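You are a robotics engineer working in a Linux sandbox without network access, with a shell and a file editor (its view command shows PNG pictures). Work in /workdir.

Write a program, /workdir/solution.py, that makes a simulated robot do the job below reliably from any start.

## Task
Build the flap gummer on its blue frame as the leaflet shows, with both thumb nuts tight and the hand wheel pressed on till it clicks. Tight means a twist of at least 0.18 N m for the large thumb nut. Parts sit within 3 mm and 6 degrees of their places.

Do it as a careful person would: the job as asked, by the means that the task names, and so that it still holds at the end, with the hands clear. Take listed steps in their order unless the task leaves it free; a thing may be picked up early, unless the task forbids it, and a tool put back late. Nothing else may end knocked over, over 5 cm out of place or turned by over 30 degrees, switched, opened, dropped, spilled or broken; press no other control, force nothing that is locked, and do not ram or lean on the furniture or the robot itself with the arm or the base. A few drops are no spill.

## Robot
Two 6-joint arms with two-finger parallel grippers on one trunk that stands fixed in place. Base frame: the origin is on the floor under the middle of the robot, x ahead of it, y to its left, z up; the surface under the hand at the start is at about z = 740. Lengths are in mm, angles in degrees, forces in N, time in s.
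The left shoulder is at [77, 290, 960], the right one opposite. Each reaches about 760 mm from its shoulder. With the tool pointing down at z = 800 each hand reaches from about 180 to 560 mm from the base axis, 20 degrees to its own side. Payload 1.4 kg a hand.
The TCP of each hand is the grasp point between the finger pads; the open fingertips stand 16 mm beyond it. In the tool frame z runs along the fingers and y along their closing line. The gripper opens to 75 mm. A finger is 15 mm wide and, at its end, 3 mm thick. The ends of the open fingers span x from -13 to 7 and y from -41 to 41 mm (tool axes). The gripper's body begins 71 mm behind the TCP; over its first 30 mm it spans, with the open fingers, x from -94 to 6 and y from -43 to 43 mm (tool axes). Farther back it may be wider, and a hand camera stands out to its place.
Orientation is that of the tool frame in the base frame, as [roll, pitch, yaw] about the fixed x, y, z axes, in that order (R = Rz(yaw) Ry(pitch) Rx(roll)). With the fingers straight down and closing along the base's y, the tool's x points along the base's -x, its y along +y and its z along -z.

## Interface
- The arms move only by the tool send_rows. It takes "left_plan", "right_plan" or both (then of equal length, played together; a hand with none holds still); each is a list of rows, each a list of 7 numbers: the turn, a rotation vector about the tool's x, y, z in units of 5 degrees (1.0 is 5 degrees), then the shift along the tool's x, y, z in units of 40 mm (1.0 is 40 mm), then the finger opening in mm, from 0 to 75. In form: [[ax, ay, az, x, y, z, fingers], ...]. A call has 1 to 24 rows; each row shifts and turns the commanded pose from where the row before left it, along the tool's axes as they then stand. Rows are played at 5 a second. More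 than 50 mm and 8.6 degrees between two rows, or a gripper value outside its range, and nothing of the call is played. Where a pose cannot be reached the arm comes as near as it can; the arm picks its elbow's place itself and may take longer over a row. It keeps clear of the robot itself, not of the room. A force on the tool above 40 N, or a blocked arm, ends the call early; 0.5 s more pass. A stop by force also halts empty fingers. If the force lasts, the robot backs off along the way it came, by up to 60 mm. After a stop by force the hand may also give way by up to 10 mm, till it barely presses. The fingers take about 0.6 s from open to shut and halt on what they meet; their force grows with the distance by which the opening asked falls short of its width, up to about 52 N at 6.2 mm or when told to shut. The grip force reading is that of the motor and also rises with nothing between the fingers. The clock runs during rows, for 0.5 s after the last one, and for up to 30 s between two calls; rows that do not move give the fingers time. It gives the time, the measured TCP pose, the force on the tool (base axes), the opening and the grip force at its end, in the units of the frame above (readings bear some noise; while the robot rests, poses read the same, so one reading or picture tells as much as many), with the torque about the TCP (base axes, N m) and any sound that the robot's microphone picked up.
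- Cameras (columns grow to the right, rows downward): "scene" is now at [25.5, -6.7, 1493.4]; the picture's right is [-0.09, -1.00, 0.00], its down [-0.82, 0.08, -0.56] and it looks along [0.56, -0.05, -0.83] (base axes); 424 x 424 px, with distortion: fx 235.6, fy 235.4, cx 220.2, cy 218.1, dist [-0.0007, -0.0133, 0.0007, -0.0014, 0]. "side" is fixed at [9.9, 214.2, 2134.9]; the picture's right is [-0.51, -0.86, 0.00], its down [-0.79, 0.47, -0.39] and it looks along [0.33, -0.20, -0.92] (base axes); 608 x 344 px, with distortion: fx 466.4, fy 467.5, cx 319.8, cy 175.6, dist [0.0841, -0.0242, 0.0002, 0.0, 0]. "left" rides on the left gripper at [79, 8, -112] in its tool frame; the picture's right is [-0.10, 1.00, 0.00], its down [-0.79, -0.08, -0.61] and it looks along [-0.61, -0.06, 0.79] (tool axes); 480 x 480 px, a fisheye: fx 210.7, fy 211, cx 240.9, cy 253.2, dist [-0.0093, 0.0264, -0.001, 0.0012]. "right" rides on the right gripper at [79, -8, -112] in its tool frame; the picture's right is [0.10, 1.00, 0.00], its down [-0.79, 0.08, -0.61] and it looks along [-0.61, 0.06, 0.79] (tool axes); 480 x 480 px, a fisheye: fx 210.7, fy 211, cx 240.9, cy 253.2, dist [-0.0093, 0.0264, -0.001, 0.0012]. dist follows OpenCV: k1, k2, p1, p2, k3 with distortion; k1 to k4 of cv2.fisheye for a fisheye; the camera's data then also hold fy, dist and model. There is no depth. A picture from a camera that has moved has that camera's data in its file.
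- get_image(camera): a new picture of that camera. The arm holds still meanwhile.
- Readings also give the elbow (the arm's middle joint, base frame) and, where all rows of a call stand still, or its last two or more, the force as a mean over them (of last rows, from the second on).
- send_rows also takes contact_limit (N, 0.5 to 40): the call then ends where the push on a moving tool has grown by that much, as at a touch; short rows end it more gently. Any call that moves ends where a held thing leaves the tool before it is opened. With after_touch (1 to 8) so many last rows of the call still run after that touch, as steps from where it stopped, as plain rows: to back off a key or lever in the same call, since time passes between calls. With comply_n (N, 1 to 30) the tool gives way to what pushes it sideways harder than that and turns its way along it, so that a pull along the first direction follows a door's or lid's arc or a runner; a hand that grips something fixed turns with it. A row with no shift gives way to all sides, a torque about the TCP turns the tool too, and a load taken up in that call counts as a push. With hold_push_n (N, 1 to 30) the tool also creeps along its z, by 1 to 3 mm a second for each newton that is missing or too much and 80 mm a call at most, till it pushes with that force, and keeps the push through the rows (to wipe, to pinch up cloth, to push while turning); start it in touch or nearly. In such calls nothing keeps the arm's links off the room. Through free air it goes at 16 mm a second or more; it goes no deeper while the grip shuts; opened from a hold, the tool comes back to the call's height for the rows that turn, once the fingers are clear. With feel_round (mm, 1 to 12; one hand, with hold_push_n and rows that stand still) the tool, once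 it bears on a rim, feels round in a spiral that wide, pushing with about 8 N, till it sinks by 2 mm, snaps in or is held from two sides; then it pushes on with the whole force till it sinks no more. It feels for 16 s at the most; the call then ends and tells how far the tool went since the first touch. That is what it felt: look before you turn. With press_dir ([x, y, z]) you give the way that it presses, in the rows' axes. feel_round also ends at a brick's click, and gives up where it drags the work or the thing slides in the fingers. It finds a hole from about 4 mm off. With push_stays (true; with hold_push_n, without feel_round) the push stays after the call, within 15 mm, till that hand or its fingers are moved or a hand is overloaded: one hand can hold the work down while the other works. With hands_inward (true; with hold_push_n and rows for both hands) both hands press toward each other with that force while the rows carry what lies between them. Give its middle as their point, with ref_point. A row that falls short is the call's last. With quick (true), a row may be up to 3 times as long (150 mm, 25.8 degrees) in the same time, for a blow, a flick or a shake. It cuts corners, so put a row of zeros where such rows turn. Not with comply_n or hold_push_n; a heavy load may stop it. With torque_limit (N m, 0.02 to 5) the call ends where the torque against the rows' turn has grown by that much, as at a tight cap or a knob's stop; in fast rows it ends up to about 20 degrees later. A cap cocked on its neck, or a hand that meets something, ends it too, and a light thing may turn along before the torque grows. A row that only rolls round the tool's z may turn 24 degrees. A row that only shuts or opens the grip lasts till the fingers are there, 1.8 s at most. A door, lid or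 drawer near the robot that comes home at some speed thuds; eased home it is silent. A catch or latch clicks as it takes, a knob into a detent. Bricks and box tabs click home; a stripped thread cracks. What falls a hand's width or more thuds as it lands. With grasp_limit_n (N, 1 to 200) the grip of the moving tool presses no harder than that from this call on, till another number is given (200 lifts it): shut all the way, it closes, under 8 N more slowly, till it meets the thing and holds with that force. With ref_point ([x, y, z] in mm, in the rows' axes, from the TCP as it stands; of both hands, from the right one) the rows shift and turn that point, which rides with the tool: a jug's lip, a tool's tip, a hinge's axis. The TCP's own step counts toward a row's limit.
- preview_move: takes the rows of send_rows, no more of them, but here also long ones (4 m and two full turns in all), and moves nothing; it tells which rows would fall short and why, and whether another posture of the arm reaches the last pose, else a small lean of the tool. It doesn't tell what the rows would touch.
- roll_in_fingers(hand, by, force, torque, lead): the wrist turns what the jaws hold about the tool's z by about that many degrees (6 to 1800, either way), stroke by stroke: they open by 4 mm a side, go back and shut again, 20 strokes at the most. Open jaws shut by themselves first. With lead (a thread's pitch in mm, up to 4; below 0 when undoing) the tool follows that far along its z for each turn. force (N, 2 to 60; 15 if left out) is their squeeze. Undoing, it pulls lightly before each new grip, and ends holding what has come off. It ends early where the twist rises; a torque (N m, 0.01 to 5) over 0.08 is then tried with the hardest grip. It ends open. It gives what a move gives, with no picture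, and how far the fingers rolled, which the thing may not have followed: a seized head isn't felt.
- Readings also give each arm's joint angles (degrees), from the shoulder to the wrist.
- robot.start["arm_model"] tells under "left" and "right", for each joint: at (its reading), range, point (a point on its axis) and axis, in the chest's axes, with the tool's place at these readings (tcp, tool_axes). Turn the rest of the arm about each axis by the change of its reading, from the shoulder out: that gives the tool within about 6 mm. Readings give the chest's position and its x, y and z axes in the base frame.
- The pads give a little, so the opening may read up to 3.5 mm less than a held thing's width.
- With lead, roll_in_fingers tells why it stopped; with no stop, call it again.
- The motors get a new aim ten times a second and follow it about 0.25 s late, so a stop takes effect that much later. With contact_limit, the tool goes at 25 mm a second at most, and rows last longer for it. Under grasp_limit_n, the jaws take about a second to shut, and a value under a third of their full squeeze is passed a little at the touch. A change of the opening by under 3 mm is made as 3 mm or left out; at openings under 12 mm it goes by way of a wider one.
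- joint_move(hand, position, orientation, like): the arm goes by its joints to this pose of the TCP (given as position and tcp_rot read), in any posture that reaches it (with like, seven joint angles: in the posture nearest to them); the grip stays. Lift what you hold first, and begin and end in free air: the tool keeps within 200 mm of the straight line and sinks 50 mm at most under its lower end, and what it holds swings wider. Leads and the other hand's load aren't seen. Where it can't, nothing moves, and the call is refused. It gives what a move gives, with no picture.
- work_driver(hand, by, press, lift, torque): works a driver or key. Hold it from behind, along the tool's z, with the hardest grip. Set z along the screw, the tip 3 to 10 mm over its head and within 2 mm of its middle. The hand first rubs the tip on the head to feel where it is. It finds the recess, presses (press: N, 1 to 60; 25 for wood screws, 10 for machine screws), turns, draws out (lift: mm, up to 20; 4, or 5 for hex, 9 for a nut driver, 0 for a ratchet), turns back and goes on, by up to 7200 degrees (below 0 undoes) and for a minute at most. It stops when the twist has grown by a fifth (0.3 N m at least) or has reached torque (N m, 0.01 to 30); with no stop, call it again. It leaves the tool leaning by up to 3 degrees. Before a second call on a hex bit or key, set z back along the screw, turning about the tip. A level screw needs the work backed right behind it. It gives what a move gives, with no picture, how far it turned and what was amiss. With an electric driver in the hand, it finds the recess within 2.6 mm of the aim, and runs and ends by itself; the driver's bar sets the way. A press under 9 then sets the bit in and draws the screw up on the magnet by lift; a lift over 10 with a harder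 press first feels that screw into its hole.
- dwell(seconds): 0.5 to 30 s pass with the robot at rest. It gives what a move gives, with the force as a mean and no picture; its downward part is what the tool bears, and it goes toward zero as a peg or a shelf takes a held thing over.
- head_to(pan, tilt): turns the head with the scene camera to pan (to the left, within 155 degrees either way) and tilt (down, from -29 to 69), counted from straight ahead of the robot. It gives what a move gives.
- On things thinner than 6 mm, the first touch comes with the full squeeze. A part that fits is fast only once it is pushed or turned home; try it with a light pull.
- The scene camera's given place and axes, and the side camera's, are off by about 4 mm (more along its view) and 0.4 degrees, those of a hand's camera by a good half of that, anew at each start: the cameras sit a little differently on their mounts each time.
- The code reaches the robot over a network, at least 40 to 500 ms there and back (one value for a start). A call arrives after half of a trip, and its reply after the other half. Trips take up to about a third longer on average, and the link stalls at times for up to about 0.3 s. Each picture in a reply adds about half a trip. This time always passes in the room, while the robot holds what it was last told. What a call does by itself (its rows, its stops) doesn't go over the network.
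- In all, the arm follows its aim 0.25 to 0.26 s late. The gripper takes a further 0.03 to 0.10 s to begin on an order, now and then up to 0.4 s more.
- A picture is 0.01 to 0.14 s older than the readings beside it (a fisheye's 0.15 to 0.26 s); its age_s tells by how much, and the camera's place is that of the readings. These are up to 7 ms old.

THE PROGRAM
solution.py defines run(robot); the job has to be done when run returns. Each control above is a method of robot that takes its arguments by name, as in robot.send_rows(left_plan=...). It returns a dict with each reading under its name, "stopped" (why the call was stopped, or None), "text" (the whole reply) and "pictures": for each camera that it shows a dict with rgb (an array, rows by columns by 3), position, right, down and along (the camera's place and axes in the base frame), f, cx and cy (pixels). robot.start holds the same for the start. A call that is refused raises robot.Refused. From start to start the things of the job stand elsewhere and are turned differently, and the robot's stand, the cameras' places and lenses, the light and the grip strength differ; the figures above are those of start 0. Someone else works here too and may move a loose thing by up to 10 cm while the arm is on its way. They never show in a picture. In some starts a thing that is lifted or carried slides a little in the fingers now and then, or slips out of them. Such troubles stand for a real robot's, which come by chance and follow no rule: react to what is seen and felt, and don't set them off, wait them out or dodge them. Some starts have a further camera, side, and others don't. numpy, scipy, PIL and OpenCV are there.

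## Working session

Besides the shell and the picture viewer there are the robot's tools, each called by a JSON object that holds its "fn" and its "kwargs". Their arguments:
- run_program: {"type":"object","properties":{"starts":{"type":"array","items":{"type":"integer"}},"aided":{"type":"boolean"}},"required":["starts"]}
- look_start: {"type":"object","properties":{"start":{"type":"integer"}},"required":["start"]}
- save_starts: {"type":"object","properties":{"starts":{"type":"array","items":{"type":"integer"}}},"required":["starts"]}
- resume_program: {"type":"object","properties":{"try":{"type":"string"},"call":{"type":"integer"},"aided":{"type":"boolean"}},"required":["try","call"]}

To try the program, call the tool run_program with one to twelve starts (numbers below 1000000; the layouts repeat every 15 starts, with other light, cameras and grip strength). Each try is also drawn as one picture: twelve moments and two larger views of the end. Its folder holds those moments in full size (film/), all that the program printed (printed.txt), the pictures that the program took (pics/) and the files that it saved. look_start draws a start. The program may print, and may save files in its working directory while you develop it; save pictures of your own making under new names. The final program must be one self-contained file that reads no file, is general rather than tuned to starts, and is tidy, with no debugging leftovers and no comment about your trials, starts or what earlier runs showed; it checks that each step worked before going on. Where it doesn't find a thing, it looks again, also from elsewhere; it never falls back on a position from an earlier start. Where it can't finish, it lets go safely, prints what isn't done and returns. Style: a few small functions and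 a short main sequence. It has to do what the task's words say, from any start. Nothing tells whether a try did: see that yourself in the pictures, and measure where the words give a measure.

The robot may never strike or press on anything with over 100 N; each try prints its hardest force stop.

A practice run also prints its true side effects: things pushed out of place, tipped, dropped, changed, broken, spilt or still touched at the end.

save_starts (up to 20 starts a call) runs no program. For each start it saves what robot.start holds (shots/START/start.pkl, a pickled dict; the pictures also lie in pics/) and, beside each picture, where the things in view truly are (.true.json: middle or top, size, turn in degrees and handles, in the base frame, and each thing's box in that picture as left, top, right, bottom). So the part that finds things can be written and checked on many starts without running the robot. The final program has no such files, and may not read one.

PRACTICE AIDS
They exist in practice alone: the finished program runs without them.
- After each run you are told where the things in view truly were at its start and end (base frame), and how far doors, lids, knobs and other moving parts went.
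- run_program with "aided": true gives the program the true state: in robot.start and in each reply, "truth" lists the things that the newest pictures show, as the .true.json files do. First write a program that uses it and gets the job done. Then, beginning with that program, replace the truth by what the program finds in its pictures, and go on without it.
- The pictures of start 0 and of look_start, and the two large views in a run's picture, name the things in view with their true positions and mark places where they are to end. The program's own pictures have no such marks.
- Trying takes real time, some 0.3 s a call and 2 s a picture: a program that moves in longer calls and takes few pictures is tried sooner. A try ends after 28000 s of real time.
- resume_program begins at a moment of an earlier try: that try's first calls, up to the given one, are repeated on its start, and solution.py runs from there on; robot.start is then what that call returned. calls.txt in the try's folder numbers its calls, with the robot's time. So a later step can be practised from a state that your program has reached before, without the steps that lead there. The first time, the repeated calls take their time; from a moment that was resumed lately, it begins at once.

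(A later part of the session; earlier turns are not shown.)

```bash
cd /workdir; cat src/b_shapes.py src/c_vision.py
```

```text
# ---------------------------------------------------------------- shapes

# Red against blue, green against purple, and lightness, all relative to the bench; nan stands for any.
ANY = np.nan
COLOURS = dict(bench=(0, 0, 0), blue=(-.55, -.05, ANY), bronze=(.95, -.1, ANY), brass=(.8, .15, ANY),
               red=(.75, -.4, ANY), orange=(1, -.28, ANY), yellow=(1.1, .25, ANY), wood=(.55, -.08, ANY),
               cream=(.1, 0, 1), steel=(0, 0, ANY), black=(0, 0, -1), hole=(ANY, ANY, -2), finger=(0, 0, -1))
TINTS = np.array(list(COLOURS.values()), float)
FINGER = list(COLOURS).index("finger")


class Solid:
    """A convex solid between two rings of corners."""

    def __init__(self, lower, upper, colour, bevel=0.0):
        count = len(lower)
        self.colour, self.bevel = list(COLOURS).index(colour), bevel
        self.corners = c = np.vstack([lower, upper]).astype(float)
        i = np.arange(count)
        j = (i + 1) % count
        lids = [np.cross(c[k + 1] - c[k], c[k + count // 2 + 1] - c[k]) for k in (0, count)]
        normals, anchors = unit(np.vstack([np.cross(c[j] - c[i], c[i + count] - c[i]), *lids])), c[np.r_[i, 0, count]]
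        self.normals = normals * np.sign(((anchors - c.mean(0)) * normals).sum(1))[:, None]
        self.offsets = (self.normals * anchors).sum(1)
        self.faces = [*c[np.c_[i, j, j + count, i + count]], c[:count], c[count:]]
        self.edges = c[np.c_[np.r_[i, i + count, i], np.r_[j, j + count, i + count]]]
        self.sides = self.normals[np.c_[np.r_[i, i, i], np.r_[0 * i + count, 0 * i + count + 1, (i - 1) % count]]]


class Shape:
    """Some solids, with points along their edges."""

    def __init__(self, *solids, step=2.0):
        self.solids = solids
        self.normals, self.offsets, self.corners, edges, sides = (
            np.concatenate([getattr(solid, name) for solid in solids])
            for name in ("normals", "offsets", "corners", "edges", "sides"))
        self.low, self.high = self.corners.min(0), self.corners.max(0)
        self.middle, self.radius = (self.low + self.high) / 2, norm(self.high - self.low) / 2
        self.first = np.cumsum([0] + [len(solid.offsets) for solid in solids[:-1]])
        along = edges[:, 1] - edges[:, 0]
        counts = np.ceil(norm(along) / step).astype(int) * (norm(along) > .5)
        edge = np.repeat(np.arange(len(edges)), counts)
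        share = np.concatenate([(np.arange(count) + .5) / count for count in counts if count])
        self.points = edges[edge, 0] + share[:, None] * along[edge]
        self.tangents, self.sides = unit(along[edge]), sides[edge]
        self.bevels = np.concatenate([[solid.bevel] * len(solid.edges) for solid in solids])[edge]

    def outline(self, eye):
        """Points, directions and bevels of the edges that would show from eye if nothing hid them."""
        facing = np.einsum("ijk,ik->ij", self.sides, eye - self.points) > 0
        rim, both, flat = facing[:, 0] ^ facing[:, 1], self.sides.sum(1), self.sides.prod(1).sum(1)
        outward = unit(np.cross(self.tangents, eye - self.points))
        outward = np.where(rim[:, None], outward * np.sign((outward * both).sum(1))[:, None], unit(both))
        points = self.points + self.bevels[:, None] * (outward - both / (1 + flat)[:, None])
        shown = rim | (facing.all(1) & (flat < .8))
        return points[shown], self.tangents[shown], self.bevels[shown]


def span(size):
    return (-size, size) if np.isscalar(size) else size


def prism(x, outline, colour, bevel=0.0):
    return Solid(*[[(end, y, z) for y, z in outline] for end in span(x)], colour, bevel)


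def box(x, y, z, colour, bevel=0.0):
    y, z = span(y), span(z)
    return prism(x, [(y[0], z[0]), (y[1], z[0]), (y[1], z[1]), (y[0], z[1])], colour, bevel)


def circle(radius):
    count = 12 if radius < 5 else 24
    angles = np.arange(count) * 2 * np.pi / count
    return np.c_[np.cos(angles), np.sin(angles)] * radius * 2 / (1 + np.cos(np.pi / count))


def peg(x, y, z, radius, colour):
    return Solid(*[[(x + u, y + v, end) for u, v in circle(radius)] for end in z], colour)


def hole(x, y, z, radius):
    return peg(x, y, (z - .3, z + .1), radius, "hole")


def axle(x, radius, colour="steel"):
    return prism(x, circle(radius), colour)


def frame_end(s):
    """Posts, lugs, pins and stud at one end of the frame: x runs along the rollers, y from the label to the back."""
    x, base, top = (s * 83.4, s * 96.7), 21.8, 108
    outlines = ([(-14.5, base), (5.3, base), (5.3, 105), (2.3, top), (-14.5, top)],
                [(25.5, base), (45.3, base), (45.3, top), (28.5, top), (25.5, 105)],
                [(45.3, base), (48.8, base), (48.8, 58), (45.3, 61)],
                [(57.8, base), (67.3, base), (67.3, 60), (60.8, 60), (57.8, 57)])
    blocks = ((x, (5.3, 25.5), 45), (x, (48.8, 57.8), 48.5), ((s * 59.2, s * 72.5), (-61, -15.9), 64),
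              ((s * 42.4, s * 58), (-13.6, -10.8), 26), ((s * 42.4, s * 58), (41.5, 45.2), 26),
              ((s * 77.1, s * 80.6), (.3, 30), 26))
    pins = ((90, 35.4, (top, 136.5), 2.9), (90, -4.6, (top, 120), 2.5),
            (66, -51.1, (64, 83.6), 2.5), (66, -23.1, (64, 83.6), 2.5))
    return ([prism(x, outline, "blue") for outline in outlines]
            + [box(u, v, (base, height), "blue") for u, v, height in blocks]
            + [peg(s * u, v, z, radius, "steel") for u, v, z, radius in pins])


def finger(s, gap, more=0.0, colour="finger"):
    """One finger in the tool's axes, grown by more."""
    rings = [[(x, s * (gap / 2 + y), z) for x, y in ((back - more, -more), (5.5 + more, -more),
                                                     (5.5 + more, thick + more), (back - more, thick + more))]
             for z, back, thick in ((16 + more, -5, 3), (-10, -26, 9), (-35, -45, 20), (-52, -83, 28), (-64, -90, 28))]
    return [Solid(a, b, colour) for a, b in zip(rings, rings[1:])]


@functools.lru_cache
def finger_points(gap):
    return Shape(*finger(-1, gap), *finger(1, gap), step=7).points


BOTH = (-1, 1)
PALM = [box((-90, 3), 44, (-90, -68), "finger"), peg(-44, 0, (-250, -90), 30, "finger")]
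CAMERA = Solid(*[[(x, y, z) for x, z in ((90, -102), (106, -124), (84, -141), (67, -120))] for y in (-22, 22)], "finger")
HOUSING = Shape(*PALM, CAMERA, box((-45, -12), 22, (-90, -68), "finger"), box((3, 70), 15, (-140, -120), "finger"), step=16).points
SHAPES = {
    "frame": Shape(box(105, (-69.5, 71.2), (0, 21.8), "blue", 2.4), *frame_end(-1), *frame_end(1), step=2.5),
    "block": Shape(box(10.3, 5.4, (0, 4), "bronze"),
                   *[prism(10.3, [(s * 5.4, 0), (s * 9.6, 0), (s * 9.6, 30.6), (s * 7, 30.6), (s * 5.4, 29)], "bronze")
                     for s in BOTH],
                   *[box((t * 7.6, t * 10.3), (s * 9.6, s * 13.3), (0, 30.6), "bronze") for s in BOTH for t in BOTH]),
    "trough": Shape(box(74.5, 23.5, (0, 1.5), "steel"), *[box(75.8, (s * 23.5, s * 25), (0, 22.8), "steel") for s in BOTH],
                    *[box((s * 74.3, s * 75.8), 23.5, (0, 22.8), "steel") for s in BOTH]),
    "brass roller": Shape(axle(69, 17, "brass"), axle(78.2, 7.6), axle(102.8, 4.9), axle((102, 106), 7.3),
                          axle((106, 119), 3.7)),
    "red roller": Shape(axle(69, 13.9, "red"), axle(78.2, 7.6), axle(102.8, 4.9)),
    "wiper": Shape(box(100, 4.1, (0, 22), "steel"), box(81.5, (-20.6, -4.1), (5, 6.6), "yellow")),
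    "cap": Shape(box(11, 28.9, (0, 8.4), "steel"), hole(0, -20, 8.4, 3.35), hole(0, 20, 8.4, 3.35)),
    "buffer": Shape(peg(0, 0, (0, 9.3), 9, "black"), hole(0, 0, 9.3, 3.3)),
    "nut": Shape(peg(0, 0, (0, 12.1), 12.5, "brass"), hole(0, 0, 12.1, 2.95)),
    "wheel": Shape(peg(0, 0, (15, 23), 27, "black"), peg(0, 0, (0, 15), 9, "black"), peg(0, 0, (22, 23.2), 6, "brass")),
    "table": Shape(box(79.9, 28, (0, 5.8), "cream"), *[hole(s * 66, t * 14, 5.8, 3.4) for s in BOTH for t in BOTH]),
    "fence": Shape(box(7, 25.8, (0, 15.6), "orange"), hole(0, -14, 15.6, 3.4), hole(0, 14, 15.6, 3.4)),
    "mount": Shape(box((-60, 175), 435, (0, 160), "black"), step=20),
    "rest": Shape(box(80, 28, (0, 14), "wood")),
    "rack": Shape(box(100, 74.5, (0, 3.6), "wood"),
                  *[box((s * 83.5, s * 93.5), (y + t * 5, y + t * 15), (3.6, 29), "wood")
                    for s in BOTH for t in BOTH for y in (-40, 40)]),
}


# ---------------------------------------------------------------- seeing

def tint(rgb):
    red, green, blue = np.moveaxis(rgb, -1, 0)
    light = (red + green + blue) / 3 + .2
    return np.stack([(red - blue) / light, (green - (red + blue) / 2) / light, np.log(np.maximum(light, .1) / 1.2)], -1)


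def cast(scene, rays):
    """Depth, colour and normal at which rays from the camera meet the scene: (shape, pose in the camera) pairs."""
    normals = np.vstack([shape.normals @ where[:3, :3].T for shape, where in scene]).astype(np.float32)
    offsets = np.concatenate([shape.offsets + shape.normals @ where[:3, :3].T @ where[:3, 3] for shape, where in scene])
    solids = [solid for shape, _ in scene for solid in shape.solids]
    first = np.cumsum([0] + [len(solid.offsets) for solid in solids[:-1]])
    slope = rays.astype(np.float32) @ normals.T + np.float32(1e-9)
    reach, far = (offsets - .03).astype(np.float32) / slope, np.float32(1e9)
    enter = np.where(slope < 0, reach, -far)
    near = np.maximum.reduceat(enter, first, 1)
    near[(near > np.minimum.reduceat(np.where(slope < 0, far, reach), first, 1)) | (near < 0)] = far
    depth, colours = near.min(1), np.array([solid.colour for solid in solids])
    return depth, np.where(depth < far, colours[near.argmin(1)], 0), normals[(enter == depth[:, None]).argmax(1)]


class View:
    """A picture of a hand's fisheye camera, balanced on the grey gripper so that the bench is about 1, 1, 1."""

    def __init__(self, picture, hand):
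        self.hand, self.joints = hand, hand.joints
        self.focal, self.centre = np.float32([(picture["f"], picture["fy"]), (picture["cx"], picture["cy"])])
        self.bend = np.float32([*picture["dist"][::-1], 1])
        self.gripper = Shape(*finger(-1, hand.gap, 1.2), *finger(1, hand.gap, 1.2), *PALM, step=50)
        grey = picture["rgb"][400:450, 215:265].mean((0, 1)) + 1
        self.white = 100 * grey / grey.mean() * [1.025, 1.01, .965]
        self.raw = picture["rgb"]

    @property
    @functools.lru_cache(5)
    def rgb(self):
        return np.float32(self.raw / self.white)

    @property
    def pose(self):
        return self.hand.tool_at(self.joints) @ self.hand.mount

    def project(self, points):
        """Pixels of points in the camera's axes."""
        off = norm(points[..., :2])[..., None] + 1e-9
        angle = np.arctan2(off, points[..., 2:])
        return points[..., :2] / off * angle * np.polyval(self.bend, angle ** 2) * self.focal + self.centre

    def rays(self, pixels):
        flat = (pixels - self.centre) / self.focal
        angle = off = norm(flat)[..., None] + 1e-9
        for _ in range(8):
            angle = off / np.polyval(self.bend, angle ** 2)
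        return np.concatenate([flat / off * np.sin(angle), np.cos(angle)], -1)

    def inside(self, pixels):
        return ((pixels > 3) & (pixels < len(self.raw) - 4)).all(-1) & (norm(pixels - self.centre) < 235)

    def hidden(self, pixels):
        """Whether the gripper covers these pixels."""
        mask = np.zeros(self.raw.shape[:2], np.uint8)
        for solid in self.gripper.solids:
            for face in solid.faces:
                cv2.fillConvexPoly(mask, self.project(carry(inv(self.hand.mount), face)).round().astype(np.int32), 1)
        return cv2.remap(cv2.dilate(mask, np.ones((11, 11))), pixels.astype(np.float32), None, cv2.INTER_NEAREST) > 0

    def sample(self, pixels, smooth=cv2.INTER_LINEAR):
        return cv2.remap(self.rgb, pixels.astype(np.float32), None, smooth)

    def scene(self, shape, where, others):
        """The shape, the gripper and such other things as lie in line with the shape, in the camera's axes."""
        if others is None:
            return [(shape, inv(self.pose) @ where)]
        back = inv(self.pose)
        scene = [(s, back @ p) for s, p in [(shape, where), *[(o.shape, o.pose) for o in others]]]
        middles = np.array([carry(p, s.middle)[0] for s, p in scene])
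        sizes = np.arcsin(np.minimum([s.radius for s, _ in scene] / norm(middles), 1))
        near = np.arccos(np.clip(unit(middles) @ unit(middles[0]), -1, 1)) < sizes + sizes[0]
        return [*itertools.compress(scene, near), (self.gripper, inv(self.hand.mount))]


class Edges:
    """The edges of a shape that should show in a view, and the steps of colour that are due across them."""

    def __init__(self, view, shape, where, others, most=800):
        scene = view.scene(shape, where, others)
        self.view, self.pose = view, scene[0][1]
        points, tangents, bevels = shape.outline(inv(self.pose)[:3, 3])
        seen = carry(self.pose, points)
        keep = np.flatnonzero(view.inside(view.project(seen)))
        keep = keep[np.linspace(0, len(keep) - 1, min(len(keep), most)).astype(int)]
        keep = keep[cast(scene, unit(seen[keep]))[0] > norm(seen[keep]) - 1 - 4 * bevels[keep]]
        if len(keep) < 8:
            raise Trouble("the thing is out of sight")
        pixels = view.project(seen[keep])
        across = unit(view.project(seen[keep] + .1 * tangents[keep] @ self.pose[:3, :3].T) - pixels) @ [[0, 1], [-1, 0]]
        gap = (.9 + 95 * bevels[keep] / norm(seen[keep]))[:, None] * across
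        (_, a, facing_a), (_, b, facing_b) = (cast(scene, view.rays(pixels + s * gap)) for s in BOTH)
        real = ((a != b) | ((facing_a * facing_b).sum(1) < .8)) & (a + b > 0) & (a != FINGER) & (b != FINGER)
        if real.sum() < 8:
            raise Trouble("the thing is hidden")
        self.points, self.pixels, self.across = points[keep[real]], pixels[real], across[real]
        step = np.nan_to_num(TINTS[b[real]] - TINTS[a[real]])
        hue = norm(step[:, :2])[:, None]
        self.due = np.where(hue > .3, step * [1, 1, 0] / (.4 * hue ** 2 + 1e-6), np.sign(step) * [0, 0, 6.5])
        self.worth = np.where(self.due.any(1), 1, .5)
        sorts = 64 * np.maximum(a, b)[real] + 4 * np.minimum(a, b)[real] + np.abs(tangents[keep[real]]).argmax(1)
        self.rarity = (np.bincount(sorts)[sorts] + 6.0) ** -.6

    def share(self, weights):
        """How much of the edges these weights stand for; each sort of edge has a say, however short it is."""
        return self.rarity @ weights / (self.rarity @ self.worth + .5)

    def contrast(self, before, after):
        agree = np.clip(np.einsum("ijk,ik->ij", tint(after) - tint(before), self.due), 0, 1)
        step = norm(after - before) / (np.einsum("ijk->ij", after + before) / 3 + .6)
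        return np.where(self.worth[:, None] < 1, .5, agree) * step ** 2 / (step ** 2 + .12 ** 2)

    def search(self, reach):
        """Lists the steps in the picture along each edge's normal, with their weights."""
        offsets = np.arange(-reach - 1.5, reach + 1.6, .5)
        lines = self.pixels[:, None] + offsets[:, None] * self.across[:, None]
        along = (self.across @ [[0, 1], [-1, 0]])[:, None]
        colours = sum(self.view.sample(lines + s * along, cv2.INTER_CUBIC) for s in (-.8, 0, .8)) / 3
        steps = norm(colours[:, 2:] - colours[:, :-2])
        a, b, c = steps[:, 1:-3], steps[:, 2:-2], steps[:, 3:-1]
        peak = (b > a) & (b >= c)
        self.offsets = offsets[3:-3] + peak * .25 * (a - c) / np.minimum(a - 2 * b + c, -1e-6)
        self.weights = peak * self.contrast(colours[:, :-6], colours[:, 6:])

    def match(self, moved, blur):
        weights = self.weights * np.exp(-(self.offsets - moved[:, None]) ** 2 / (2 * blur ** 2))
        best = np.arange(len(moved)), weights.argmax(1)
        return self.offsets[best] - moved, weights[best]

    def slopes(self):
        """How far each edge moves in the picture when the shape turns or shifts in its own axes."""
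        seen = carry(self.pose, self.points)
        slope = np.stack([((self.view.project(seen + .01 * axis) - self.pixels) * self.across).sum(1) * 100
                          for axis in self.pose[:3, :3].T], 1)
        return np.hstack([np.radians(np.cross(self.points, slope)), slope])

    def best_slide(self, reach):
        """The pixel of the edges' middle before and after the slide that lays them best on the picture, and a score."""
        stride = 1 + reach // 12
        slides = np.mgrid[-reach:reach + 1:stride, -reach:reach + 1:stride].reshape(2, -1).T
        sides = (self.view.sample((self.pixels + s * (.5 + .7 * stride) * self.across)[:, None] + slides) for s in BOTH)
        scores = self.share(self.contrast(*sides))
        return self.pixels.mean(0) + [(0, 0), slides[scores.argmax()]], scores.max()


def slide(view, shape, guess, reach, others=()):
    """Moves the shape level by up to about reach, to where its edges agree best with the picture."""
    edges = Edges(view, shape, guess, others, 250)
    middle = carry(guess, edges.points.mean(0))[0] - view.pose[:3, 3]
    pixels, score = edges.best_slide(int(reach * view.focal[0] / norm(middle)) + 1)
    old, new = (ray * middle[2] / min(ray[2], -.1) for ray in view.rays(pixels) @ view.pose[:3, :3].T)
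    return shift(*(new - old)[:2]) @ guess, score


class Fit:
    """A shape's pose as seen in a view, the share of its edges that were found, and how certain the pose is."""

    def __init__(self, view, where, share, certainty):
        self.view, self.in_camera, self.share, self.certainty = view, inv(view.pose) @ where, share, certainty

    @property
    def pose(self):
        return self.view.pose @ self.in_camera


def refine(view, shape, guess, spread, others=(), blurs=(3, 1.5, .8), start=None):
    """Lays the shape's edges on the picture. spread: how far off the guess may be, as turns and shifts in the
    shape's axes."""
    where, trust = guess if start is None else start, np.diag(1 / np.square(spread, dtype=float))
    for blur in blurs:
        edges = Edges(view, shape, where, others)
        edges.search(int(2 * blur + 1.5))
        slopes, strayed, change = edges.slopes(), difference(guess, where), np.zeros(6)
        for narrowing in (1, 1, .8, .8, .6, .6, .6):
            errors, weights = edges.match(slopes @ change, blur * narrowing)
            pull = slopes.T * weights * min(4, 400 / len(weights))
            change += np.linalg.solve(pull @ slopes + trust, pull @ errors - trust @ (change + strayed))
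        where = where @ nudge(change)
    return Fit(view, where, edges.share(edges.match(slopes @ change, 1)[1]), pull @ slopes)
```

```bash
cd /workdir; cat dev/xrun.py dev/x6.py dev/x5.py dev/mk.sh dev/lg.sh
```

```text
# ======== development wrapper: logging, checkpoints, resume
import pickle,os,time,glob,sys,traceback
np.set_printoptions(precision=1,suppress=True,linewidth=200)
START=int(os.getcwd().split('start')[-1].split('_')[0])
class Proxy:
    def __init__(s,robot): s.r,s.start,s.Refused,s.n,s.t=robot,robot.start,robot.Refused,0,robot.start['time']
    def __getattr__(s,name):
        def call(**k):
            try: r=getattr(s.r,name)(**k)
            except s.Refused as e: log('   REFUSED',name,e);s.n+=1;raise
            s.n+=1;s.t=r.get('time',s.t)
            extra=[l for l in r['text'].split('\n') if not l.startswith(('time','left_','right_','chest','head','right joints','left joints','left camera','right camera','stops so far')) and name!='get_image']
            if extra: log('   !',name,' | '.join(extra)[:400])
            if r.get('truth') and name=='get_image': s.truth=r['truth']
            dump(('call',s.n,name,{a:b for a,b in k.items()},{a:b for a,b in r.items() if a not in('pictures','truth','text')}))
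            return r
        return call
LOG=open('log.txt','w');DUMP=open('dump.pkl','wb');PX=None;GO_ON=False
def log(*a): _print(f'[{PX.n:4d} {PX.t:6.1f}]',*a,file=LOG,flush=True)
_print=print
def print(*a): log('PRINT',*a)
def dump(x): pickle.dump(x,DUMP);DUMP.flush()
def logged(name,show=lambda r,*a,**k:''):
    f=globals()[name]
    def g(*a,**k):
        t0=time.process_time()
        try: r=f(*a,**k)
        except Trouble as e: log(name,'TROUBLE',e);raise
        t0=time.process_time()-t0
        log(name,show(r,*a,**k),f'cpu{t0:.0f}' if t0>5 else '');return r
    globals()[name]=g
NM={'gummer frame':'frame','bearing block':'block','brass gumming roller':'brass roller','red pressure roller':'red roller','paste trough':'trough','wiper bar':'wiper','feed table':'table','guide fence':'fence','cap plate':'cap','rubber buffer':'buffer','large thumb nut':'nut','hand wheel':'wheel'}
def true_rel(kind,where):
    T=getattr(PX,'truth',None)
    if not isinstance(T,list): return ''
    F=[t for t in T if NM.get(t['name'])=='frame'];c=[t for t in T if NM.get(t['name'])==kind and norm(t['centre']-where[:3,3])<50]
    if not F or not c: return ''
    t=min(c,key=lambda t:norm(t['centre']-where[:3,3]));p=carry(inv(on_bench(*F[0]['centre'][:2],F[0]['yaw'])@shift(0,-.85)),t['centre'])[0]
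    return f"TRUE {p[:2]} foot {t['foot_top_z'][0]-740:.0f} tilt {t['tilt']}"
_track=track
def track(work,view,thing,spread,reach=0,guess=None):
    before=thing.pose;f=_track(work,view,thing,spread,reach,guess);h=view.hand
    rel=inv(work.frame.pose)@f.pose
    log('   fit',thing.kind,'%.2f'%f.share,'moved',difference(before,f.pose),('in frame',np.r_[rotvec(alike(thing.kind,rel,np.eye(4))),rel[:3,3]]) if thing.on else 'z %.1f'%(f.pose[2,3]-740),true_rel(thing.kind,f.pose) if thing.on else '')
    dump(('fit',PX.n,h.name,view.joints,h.gap,h.offsets,h.mount,thing.kind,before,f.pose,f.share,np.array(spread),[(t.kind,t.pose) for t in work.besides(thing)]));return f
_look=Hand.look
def look(h):
    v=_look(h);dump(('look',PX.n,h.name,v.joints,h.gap,h.offsets,h.mount));return v
Hand.look=look
_settle=Hand.settle
def settle(h,goal,place,spread,dip=False,tries=6):
    n=PX.n;_settle(h,goal,place,spread,dip,tries);here=carry(h.pose@inv(goal),place)[0];e=np.r_[rotvec(goal@inv(h.pose)),place-here]
    if dip: J=h.slopes(h.joints,here)[1];e=e-J*e[5]/J[5]
    log('   settle',PX.n-n,'calls, left',e)
Hand.settle=settle
_dip=Hand.dip
def dip(h,place,depth):
    z=h.pose[2,3];_dip(h,place,depth);log('   dip %.1f went %.1f'%(depth,z-h.pose[2,3]),'F',h.reply[h.name+'_force'])
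Hand.dip=dip
_grip=Hand.grip
def grip(h,o): _grip(h,o);log('   grip %.0f'%o,'->',h.gap,h.reply[h.name+'_grip_force'],'z %.1f'%(h.pose[2,3]-740),'F',h.reply[h.name+'_force'])
Hand.grip=grip
_glide=Hand.glide
def glide(h,path,*a):
    _glide(h,path,*a)
    if h.lead.any(): log('   push lead',h.lead,'short',path[-1]-h.joints,'off',difference(h.tool_at(path[-1]),h.pose),'gap',h.gap,'F',h.reply[h.name+'_force'],h.reply[h.name+'_wrist_torque'])
Hand.glide=glide
def yawof(p): return np.r_[p[:2,3],np.degrees(np.arctan2(p[1,0],p[0,0]))].round()
def showleg(l): return f"{l.hand.name[0]} w{l.grasp.width} t{np.degrees(np.arccos(-l.grasp.tool[2,2])):.0f} c{l.grasp.cost:.0f} {l.source[:2,3].round()}>{l.target[:2,3].round()} q{l.hand.joints_for(l.target@l.grasp.tool).round()}"
logged('plan',lambda r,w,p,*a:f'{p.kind} {r[0]:.1f} '+' || '.join(map(showleg,r[1])))
logged('lower',lambda r,h,g,*a:f'off {difference(g,h.pose)}')
logged('choose_site',lambda r,w:f'{yawof(r[0])} > {yawof(r[-1])} {len(r)} way {[p.kind for p in in_the_way(w,r)]}')
logged('best_handle',lambda r,w,p:f'{r[0].name} {r[1][:3,3]} z{r[1][:3,2]} {r[2]} of {len(p)}')
logged('identify',lambda r,t,k,p,*a:f'{k} {p[:2].round()} {r[0]:.2f}')
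def things_(r,w,*a):
    dump(('world',PX.n,[(t.kind,t.pose,t.on is w.frame) for t in w.things],w.bench.__dict__,[(h.offsets,h.mount) for h in w.hands]))
    return f'{len(w.things)} missing {[k for k in KINDS if missing(w.things,k)]} offsets {w.hands[0].offsets} {w.hands[1].offsets}'
logged('survey',things_);logged('search',things_)
for n_ in('set_down','mount','enter','drag','take_frame','recover','press_on','screw_on'): logged(n_)
for n_ in('seated','pick'): logged(n_,lambda r,*a:r)
def checkpoint(work,tag):
    r=[h.robot for h in work.hands]
    state=dict(hands=[{k:v for k,v in h.__dict__.items() if k not in('held','reply','robot')} for h in work.hands],tag=tag,n=PX.n,bench=work.bench and work.bench.__dict__,
               things=[(t.kind,t.local,None if t.on is None else 'frame' if t.on is work.frame else t.on.name) for t in work.things],
               more={k:v for k,v in work.__dict__.items() if k not in('hands','things','frame','bench')})
    import gzip;pickle.dump(state,gzip.open(f'/workdir/data/ck/{START}_{PX.t:.1f}.pkl','wb',1));log('CHECKPOINT',tag)
def restore(robot):
    import gzip;st=pickle.load(gzip.open(max((f for f in glob.glob(f'/workdir/data/ck/{START}_*.pkl') if -.1<PX.t-float(f.split('_')[-1][:-4])<.9),key=os.path.getmtime),'rb'))
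    w=Work.__new__(Work);w.hands=[];w.things=[];w.__dict__.update(st['more']);PX.n=st['n'];w.bench=Bench.__new__(Bench);w.bench.__dict__=st['bench']
    for d in st['hands']:
        h=Hand.__new__(Hand);h.__dict__.update(d);h.robot=robot;h.held=None;h.reply=robot.start;w.hands.append(h)
    for k,local,on in st['things']:
        t=Thing(k,local);w.things.append(t);w.frame=w.things[0]
        if on: t.on=w.frame if on=='frame' else w.hands[on=='right']
        if on and on!='frame': t.on.held=t
    return w,st['tag']
def begin(robot):
    global PX
    PX=Proxy(robot)
    if PX.t>0: return restore(PX)
    return Work(PX),None
def stages(robot,steps,limit=1e9):
    """steps: list of 'survey','frame' or indices of STEPS"""
    work,tag=begin(robot);todo=steps[steps.index(tag):] if tag is not None else steps
    try:
        for step in todo:
            if PX.t>limit: break
            if step!='survey': checkpoint(work,step)
            if step=='survey': survey(work)
            elif step=='frame': bring_frame(work)
            elif callable(globals().get(step)): globals()[step](work)
            else:
                try: deliver(work,*STEPS[step])
                except Trouble as e:
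                    if not GO_ON: raise
                    log('GAVE UP',step,e);_print('GAVE UP',step,e)
        else: checkpoint(work,'end');log('ALL DONE')
    except Exception as e: log('END',traceback.format_exc()[-600:] if not isinstance(e,Trouble) else e);_print('END',repr(e)[:200])
    return work
exec(open('/workdir/dev/x5.py').read().split('def run')[0])
_seat=seat_station
def seat_station(work,kind,where,things):
    st=_seat(work,kind,where,things)
    if kind=='wheel':
        for side,h in enumerate(work.hands):
            for i,j in zip(*np.nonzero(np.isfinite(st.costs[side,0]))):
                q=h.joints_for(st.tools[0,i,j]);g=h.give(q,where[:3,3],-34*where[:3,2])
                st.costs[side,0,i,j]+=np.inf if (q+g>HIGHEST).any() or (q+g<LOWEST).any() else norm(g)/5
    return st
def press_on(work,hand,seat):
    wheel,frame=hand.held,work.frame
    arrive(work, hand, shift(32, 0, 12) @ seat)
    lower(hand, holding(hand, frame.pose @ shift(19) @ seat))
    line_up(work, hand, shift(17) @ seat, False)
    for k in range(6):
        line_up(work, hand, shift(14-2*k) @ seat, False);log('WHEEL',work.in_frame(wheel),hand.reply[hand.name+'_force'])
        if work.in_frame(wheel)[0]<115: break
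    for force in (4,8,12,16,20,24,28,32,36):
        out = work.in_frame(wheel)[0] - seat[0, 3]
        hand.lead = hand.give(hand.joints, wheel.place, -force * frame.pose[:3, 0])
        with contextlib.suppress(Trouble): hand.move(holding(hand, frame.pose @ shift(out-2) @ seat), .1, False)
        txt=hand.reply['text'];a=work.in_frame(wheel)
        v=hand.look();see_held(work,v);see_frame(work,v);log('WHEEL',force,a,work.in_frame(wheel))
        if 'click' in txt: break
    hand.lead=np.zeros(6);hand.grip(0)
    let_go(hand, frame, 8, frame.pose[:3, :3] @ [30, 0, 30])
def run(robot):
    global GO_ON,TRIES
    GO_ON,TRIES=True,3
    plans={17:[0,1,3,14,9,11,13],20:[0,1,3,14,15,16],27:[0,1,3,14,4],39:[8,10,12,4,9,11],23:range(8),29:[4,0,1,3,5,6,7],25:[8,9,10,11,15,16,17],21:[15,16,17,4,8,10],16:[4,15,16,17,8,10]}
    stages(robot,['survey',*plans[START]],620)
def nut_try(work, hand, seat):
    part=hand.held;R=hand.robot
    arrive(work, hand, shift(z=168 - seat[2,3]) @ seat)
    mouth=shift(z=138-seat[2,3])@seat
    lower(hand, holding(hand, work.frame.pose @ shift(z=7) @ mouth));line_up(work,hand,mouth,True)
    hand.dip(part.place, work.in_frame(part)[2] - 138 + 12);log('NUT at',work.in_frame(part),'tcp',(inv(work.frame.pose)@hand.pose)[:3,3],'q',hand.joints)
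    v=hand.look();see_held(work,v);see_frame(work,v)
    hand.held=None;part.put(part.pose,work.frame)
    for i in range(9):
        hand.read(R.roll_in_fingers(hand=hand.name,by=360 if i<2 else 900,force=15,torque=.25,lead=1.0));hand.opening=hand.gap
        log('ROLL tcp',(inv(work.frame.pose)@hand.pose)[:3,3],'q',hand.joints,'gap',hand.gap,hand.reply[hand.name+'_wrist_torque'])
        v=hand.look()
        try:
            see_frame(work,v)
        except Trouble: pass
        fs=[refine(v,part.shape,work.frame.pose@shift(z=z-seat[2,3])@seat,[1,1,.01,1,1,2],work.besides(part)) for z in (126,130,134,138)]
        f=max(fs,key=lambda f:f.share);log('NUT seen %.2f'%f.share,(inv(work.frame.pose)@f.pose)[:3,3])
        if 'twist' in hand.reply['text'] and i>1 and 'no ' not in hand.reply['text']: break
    hand.jump(hand.joints);release(hand)
screw_on=nut_try
def run(robot):
    if START in (39,54): stages(robot,['survey','frame',8,10,12] if START==39 else ['survey','frame',0,1,3,14,15,16],800)
    else: stages(robot,['survey','frame',*range(12)],620)
#!/bin/bash
# usage: dev/mk.sh [extra files]  -> solution.py = src/*.py + extra
cd /workdir; cat src/[a-y]_*.py "$@" > solution.py; cat src/[a-y]_*.py > dev/S.py; python3 -m py_compile solution.py
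#!/bin/bash
# compact log view: lg.sh run from to
awk -v a=${2:-0} -v b=${3:-99999} '{n=substr($0,2,4)+0} n>=a&&n<=b' /workdir/runs/$1/log.txt | grep -v -E "identify|! [a-z_]+ stops so far: [^|]*$" | sed -E "s/\('in frame', array\(/@/; s/\)\)//; s/, +/ /g; s/ +/ /g; s/\[ /[/g; s/ \]/]/g; s/-0\. /0 /g; s/\. / /g; s/\.\]/]/g; s/^\[([0-9]+) [0-9.]+\]/\1/" | cut -c1-${W:-170} | head -${N:-70}
```

```bash
cd /workdir
cat src/e_finding.py | sed -n 1,135p; grep -h -m3 -i "snap" runs/019_start17/log.txt | cut -c1-300; grep -h "left the tool" runs/019_start*/log.txt | cut -c1-260
```

```text
# ---------------------------------------------------------------- finding things

LYING = np.array([1.5, 1.5, 10, 10, 10, 5])
CELL = 2.0


class TopView:
    """A view laid flat on the bench, as if seen from straight above."""

    def __init__(self, view, size=460):
        self.view, self.eye, self.size = view, view.pose[:3, 3], size
        ahead = view.pose[:3, :3] @ [0, -.35, .94]
        middle = self.eye[:2] + 200 * ahead[:2]
        steps = (np.arange(size) - size / 2) * CELL
        self.steps = np.float32(middle[:, None] + steps)
        pixels = view.project(carry(inv(view.pose).astype(np.float32), self.grid))
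        rgb, self.seen = view.sample(pixels), view.inside(pixels) & ~view.hidden(pixels)
        around = cv2.medianBlur((rgb.mean(-1) * 100).clip(0, 255).astype(np.uint8), 81).astype(np.float32) / 100
        self.tint = np.float16(tint(rgb / around.clip(.6, 1.5)[..., None]))
        slope = ((cv2.Sobel(rgb, -1, 1, 0) + 1j * cv2.Sobel(rgb, -1, 0, 1)) ** 2).sum(-1) / (rgb.mean(-1) + .3) ** 2
        slope *= self.seen / (np.abs(slope) + 1)
        self.slope = cv2.GaussianBlur(slope.real, (0, 0), .8) + 1j * cv2.GaussianBlur(slope.imag, (0, 0), .8)
        self.seen &= norm(self.grid - self.eye) < 560
        self.plain = self.seen & (np.abs(self.slope) < .08) & (np.abs(tint(rgb)) < [.2, .08, .55]).all(-1)
        self.busy = self.seen & (cv2.blur(np.abs(self.slope), (25, 25)) > .03)

    @property
    def grid(self):
        return np.dstack(np.broadcast_arrays(self.steps[0], self.steps[1][:, None], np.float32(BENCH)))

    def at(self, chart, places):
        return cv2.remap(np.uint8(chart), np.float32(places - self.steps[:, 0]) / CELL, None, cv2.INTER_NEAREST)

    def shows(self, place, radius):
        """Whether most of the bench around a place is in this view."""
        return self.at(self.seen, place[:2] + radius * np.array([[(0, 0), (.7, 0), (-.7, 0), (0, .7), (0, -.7)]])).sum() > 3

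    def candidates(self, kind, most, bench=None):
        """Likely poses of a kind of thing, with scores for its colour and outline."""
        _, rest, level, colour, symmetry = KINDS[kind][:5]
        shape, wanted = SHAPES[kind], np.array(COLOURS[colour], np.float32)
        scale = (self.eye[2] - BENCH) / (self.eye[2] - BENCH - rest - level)
        off = ((self.tint - wanted) / np.float32([.15 + .3 * abs(wanted[0]), .2, .6]))[..., np.isfinite(wanted)]
        alike = self.seen * np.exp(-(off ** 2).sum(-1) / 2)
        level_points = np.abs(shape.points[:, 2] - level) < (16 if kind == "block" else .5)
        rim = np.flatnonzero(level_points & (np.abs(shape.tangents[:, 2]) < .1))
        rim = rim[np.linspace(0, len(rim) - 1, 40).astype(int)]
        body = np.vstack([solid.corners for solid in shape.solids if solid.colour == list(COLOURS).index(colour)])
        area = body.min(0) + np.ptp(body, axis=0) * np.mgrid[.2:.8:4j, .2:.8:3j, 0:1].reshape(3, -1).T
        possible = self.busy & (cv2.dilate(alike, np.ones((int(shape.radius / 6) + 1,) * 2)) > .5)
        spots = np.flatnonzero(possible & (bench.at(bench.top, self.grid) if bench else True))[::1 + int(shape.radius / 35)].astype(np.int32)
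        yaws = np.arange(0, symmetry or 1, 30 if kind in ("frame", "block") else 400 / shape.radius)
        scores = np.zeros((len(yaws), len(spots)), np.float32)
        for score, rotation in zip(scores, about("z", yaws)):
            on_rim, on_area = (np.int32(np.round(points @ rotation.T * scale / CELL) @ [1, self.size, 0])[:, None] + spots
                               for points in (shape.points[rim], area))
            due = -np.conj(shape.tangents[rim] @ rotation.T @ [1, 1j, 0]).astype(np.complex64) ** 2
            outline = (due @ self.slope.take(on_rim, mode="clip")).real / len(rim)
            score += (outline + (colour != "steel") * .3) * alike.take(on_area, mode="clip").mean(0)
        places = self.eye + (self.grid.reshape(-1, 3)[spots] - self.eye) / scale - level * UP
        best, found = scores.max(0), []
        while len(found) < most and (best > .17).any():
            i = best.argmax()
            found.append((pose(about("z", yaws[scores[:, i].argmax()]), places[i]), best[i]))
            best = best * (norm(places - places[i]) > max(25, shape.radius / 2))
        return found


def in_axes(where, spread):
    """A spread of turns and shifts along the base's axes, in the axes of a pose."""
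    return np.sqrt(np.square(spread, dtype=float).reshape(2, 3) @ where[:3, :3] ** 2).ravel()


def examine(view, kind, guess, reach=8, others=(), spread=LYING, yaws=None):
    """The best fit of a thing near a guess whose turn is uncertain."""
    shape = SHAPES[kind]
    middle = shift(*carry(guess, shape.middle)[0])
    yaws = yaws or range(0, KINDS[kind].period or 1, 15 if kind in ("frame", "block") else 180)
    try:
        slid = sorted((slide(view, shape, middle @ pose(about("z", yaw)) @ inv(middle) @ guess, reach, others) for yaw in yaws),
                      key=lambda item: -item[1])
        blurs = (4, 3, 1.5, .8) if shape.radius > 60 else (2, 1.2, .8)
        return max((refine(view, shape, where, in_axes(where, spread), others, blurs) for where, _ in slid[:2]),
                   key=lambda fit: fit.share)
    except Trouble:
        return Fit(view, guess, 0, None)


def agreeing(kind, fits, within):
    """The mean share of those fits that agree with each other, and the good ones among them."""
    if not fits:
        return 0, []
    off = np.array([[difference(a.pose, alike(kind, b.pose, a.pose)) for b in fits] for a in fits])
    agree, shares = (norm(off[..., 3:]) < within) & (norm(off[..., :3]) < 15), np.array([fit.share for fit in fits])
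    shares = shares * agree[(agree @ shares ** 4).argmax()]
    return shares.sum() / (len(fits) + .5), [fits[i] for i in np.argsort(-shares) if shares[i] > .7 * shares.max()]


def frame_fits(views, others=()):
    """Fits of the frame in all the views that show it, even if the cameras' places are still rough."""
    tops, rough = [TopView(view) for view in views], np.array([5, 5, 10, 25, 25, 20])
    fits = [examine(top.view, "frame", guess, 40, others, rough) for top in tops for guess, _ in top.candidates("frame", 2)]
    best = max(fits, key=lambda fit: fit.share, default=None)
    if best is None or best.share < .3:
        raise Trouble("the frame is not to be seen")
    guess = levelled("frame", best.pose)
    fits += [examine(top.view, "frame", guess, 50, others, rough, (-7, 0, 7)) for top in tops if top.shows(guess[:3, 3], 60)]
    return agreeing("frame", list({fit.view: fit for fit in sorted(fits, key=lambda fit: fit.share)}.values()), 60)[1]


def nearest_views(tops, place, radius):
    return [top.view for top in sorted(tops, key=lambda top: norm(top.eye - place)) if top.shows(place, radius)]


def confirm(tops, kind, guess, others=(), most=4, yaws=None):
    """Fits a thing in the nearest views that show its place."""
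    radius = SHAPES[kind].radius
    views = nearest_views(tops, guess[:3, 3], radius)[:most]
    return agreeing(kind, [examine(view, kind, guess, 9 + radius / 6, others, yaws=yaws) for view in views], 20)


def identify(tops, kind, place, others, ways):
    """Tries a thing in these stances, and turned all ways, at a place where something shows. Gives a sighting."""
    radius = SHAPES[kind].radius
    turns = [range(0, 360 if way[2, 2] < .9 else KINDS[kind].period or 1, int(np.clip(600 / radius, 7, 20))) for way in ways]
    fits = [examine(view, kind, on_bench(*place[:2], 0) @ way, 14 + radius / 5, others, yaws=yaws)
            for view in nearest_views(tops, place, radius)[:2] for way, yaws in zip(ways, turns)]
    tried = [confirm(tops, kind, levelled(kind, fit.pose), others, 3, [0])
             for fit in sorted(fits, key=lambda fit: -fit.share)[:3] if fit.share > .2]
    share, fits = max(tried, key=lambda item: item[0], default=(0, []))
    return share, kind, fits


def sightings(tops, bench, kinds, others=()):
[ 263  458.2]    ! send_rows heard: snap
[ 263  457.0]    ! send_rows stopped in row 7 (right hand): the held thing left the tool; the commanded pose is now the measured one
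[ 264  457.8] mount TROUBLE the right arm was stopped: stopped in row 7 (right hand): the held thing left the tool; the commanded pose is now the measured one
[ 264  457.8] PRINT the right arm was stopped: stopped in row 7 (right hand): the held thing left the tool; the commanded pose is now the measured one; trying again
[ 244  496.9]    ! send_rows stopped in row 4 (left hand): the held thing left the tool; the commanded pose is now the measured one
[ 245  497.8] pick TROUBLE the left arm was stopped: stopped in row 4 (left hand): the held thing left the tool; the commanded pose is now the measured one
[ 245  497.8] PRINT the left arm was stopped: stopped in row 4 (left hand): the held thing left the tool; the commanded pose is now the measured one; trying again
[ 340  673.8]    ! send_rows stopped in row 6 (left hand): the held thing left the tool; the commanded pose is now the measured one
[ 341  674.8] mount TROUBLE the left arm was stopped: stopped in row 6 (left hand): the held thing left the tool; the commanded pose is now the measured one
[ 341  674.8] PRINT the left arm was stopped: stopped in row 6 (left hand): the held thing left the tool; the commanded pose is now the measured one; trying again
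```

```bash
cd /workdir; cat dev/ck.py dev/t_site.py dev/t_sv2.py; ls data/ck | awk -F_ '{print $1}' | sort -n | uniq -c | tr '\n' ' '; ls runs | tr '\n' ' '; df -h /workdir | tail -1
```

```text
from off import *
import gzip
def load_ck(name):
    st=pickle.load(gzip.open(f'/workdir/data/ck/{name}.pkl','rb'))
    w=Work.__new__(Work);w.hands=[];w.things=[];w.__dict__.update(st['more']);w.bench=Bench.__new__(Bench);w.bench.__dict__=st['bench']
    for d in st['hands']:
        h=Hand.__new__(Hand);h.__dict__.update(d);h.held=None;w.hands.append(h)
    for k,local,on in st['things']:
        t=Thing(k,local);w.things.append(t);w.frame=w.things[0]
        if on: t.on=w.frame
    return w
def yawof(p): return np.r_[p[:2,3],np.degrees(np.arctan2(p[1,0],p[0,0]))].round()
def showleg(l): return f"{l.hand.name[0]} w{l.grasp.width} t{np.degrees(np.arccos(-l.grasp.tool[2,2])):.0f} c{l.grasp.cost:.0f} {l.source[:2,3].round()}>{l.target[:2,3].round()}"
from off import *
import sys
np.set_printoptions(precision=0)
def yawof(p): return np.r_[p[:2,3],np.degrees(np.arctan2(p[1,0],p[0,0]))].round()
def showleg(l): return f"{l.hand.name[0]} w{l.grasp.width} t{np.degrees(np.arccos(-l.grasp.tool[2,2])):.0f} c{l.grasp.cost:.0f} {l.source[:2,3]}>{l.target[:2,3]}"
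def mkwork(s):
    things,cal=pickle.load(open(f'/workdir/data/world{s}.pkl','rb'))
    w=Work.__new__(Work);w.things=[Thing(k,p) for k,p in things];w.hands=[];w.frame=w.things[0];w.reserved=[];w.bench=B=Bench.__new__(Bench);B.__dict__=pickle.load(open(f'/workdir/data/bench{s}.pkl','rb'))
    for n,(o,m) in zip(('left','right'),cal):
        h=fake(n,m);h.offsets=o;h.shoulder=np.array([60,300*h.side,960]);h.held=None;w.hands.append(h)
    return w
def draw(w,path):
    im=np.dstack([np.uint8(w.bench.bare)*150+np.uint8(w.bench.top)*60]*3).copy()
    def poly(c,col): cv2.polylines(im,[cv2.convexHull(w.bench.cells(c))],True,col,1)
    for t in w.things: poly(t.corners,(0,0,255))
    poly(carry(path[-1],OUTLINE),(255,0,0));poly(carry(path[-1],APRON),(255,0,0))
    return im.transpose(1,0,2)[::-1,::-1][40:215,70:430]
if __name__=='__main__':
  for s in map(int,sys.argv[1:]):
    w=mkwork(s);t0=time.time();path=choose_site(w);way=in_the_way(w,path)
    print(s,'%.0fs'%(time.time()-t0),yawof(path[0]),yawof(path[-1]),[p.kind for p in way],'studs',np.min([norm((carry(path[-1],[[90,35,0],[-90,35,0]])-h.shoulder)[:,:2]) for h in w.hands],0),end=' ')
    cv2.imwrite(f'/tmp/site{s}.png',draw(w,path)[...,::-1])
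    if norm(difference(path[0],path[-1]))>1:
        h,hd,c=best_handle(w,path);print(h.name,hd[:3,3],(hd[:3,2]*57).round(),c,len(path),end='')
    print();w.reserved=swept(path,25)
    for p in way:
        t0=time.time();cost,legs=plan(w,p,seat_station(w,p.kind,path[-1]@dict(STEPS)[p.kind],[]),False)
        if not legs or cost>30: print('   aside',p.kind,'%.0f'%cost,*map(showleg,legs))
        if legs: p.put(legs[0].target)
    w.frame.put(path[-1]);w.reserved=swept(path[-1:],25);o=[];t0=time.time()
    for kind,seat in STEPS:
        part,(cost,legs)=min(((t,plan(w,t,seat_station(w,kind,w.frame.pose@seat,w.besides(t)))) for t in w.loose if t.kind==kind),key=lambda x:x[1][0])
        o.append(f'{kind[:3]}{cost:.0f}'+'*'*(len(legs)-1))
        if not legs: print('   NO',kind,yawof(part.pose))
        part.put(w.frame.pose@seat,w.frame)
    print('  ',*o,'%.0fs'%(time.time()-t0),flush=True)
# offline survey on a run's recorded pictures: t_sv2.py RUN...
from show import *
import S,resource,sys
def replay(run):
    D,L=looks(run);ns=sorted(L);H={};V=[]
    wn=[d for d in D if d[0]=='world'][0]
    for n in ns:
        if n>wn[1]: break
        l,p=L[n];h=H.setdefault(l[2],fake(l[2],l[6]));h.joints,h.gap=l[3:5];h.shoulder=np.array([60,300*h.side,960])
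        V.append((l,p))
    def view(l,p):
        c=json.load(open(p[:-4]+'.json'));c['rgb']=cv2.imread(p)[...,::-1];c.setdefault('f',c.get('fx'));h=H[l[2]];h.joints,h.gap=l[3:5];return View(c,h)
    w=Work.__new__(Work);w.hands=[H['left'],H['right']];w.frame=Thing('frame',on_bench(0,0,0));w.things=[w.frame];w.disturbed=False
    it=iter(V[:24]);S.glance=lambda *a:view(*next(it));asked=[]
    def look_at(w,place):
        asked.append(place[:2].round());c=[(norm((H[l[2]].tool_at(l[3])[:3,3]-place)[:2]),i) for i,(l,p) in enumerate(V[24:])]
        return [view(*V[24+i]) for d,i in sorted(c)[:2] if d<230]
    S.look_at=look_at;survey(w);return w,wn[2],asked
if __name__=='__main__':
  for run in sys.argv[1:]:
    t0=time.process_time()
    if os.environ.get('P'):
        import cProfile,pstats;pr=cProfile.Profile();w,old,asked=pr.runcall(replay,run);pstats.Stats(pr).sort_stats('cumtime').print_stats(22)
    else: w,old,asked=replay(run)
    bad=[(t.kind,t.place.round()) for t in w.things if min([norm(t.place-p[:3,3]) for k,p,_ in old if k==t.kind]+[99])>8]
    print(run,'cpu %.0f'%(time.process_time()-t0),'MB',resource.getrusage(0).ru_maxrss//1000,len(w.things),'differ',bad,'looks',len(asked),flush=True)
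      3 16       6 17       7 20       6 21       4 22       5 23       4 25       1 26       4 27       1 29       3 39       6 54 002_start2 003_start9 004_start3 005_start8 005_start9 006_start12 006_start8 007_start15 007_start16 007_start17 007_start19 007_start20 007_start22 007_start24 007_start26 007_start27 007_start29 009_start15 009_start16 009_start19 009_start24 009_start29 010_start15 010_start16 010_start19 010_start29 011_start24 012_start24 013_start24 014_start19 014_start24 014_start29 015_start29 016_start24 016_start29 017_start15 017_start16 017_start17 017_start19 017_start20 017_start22 017_start24 017_start26 017_start27 017_start29 017_start39 017_start54 018_start54 019_start16 019_start17 019_start20 019_start21 019_start23 019_start25 019_start27 019_start29 019_start39 /dev/vda        252G  3.5G   78G   5% /
```

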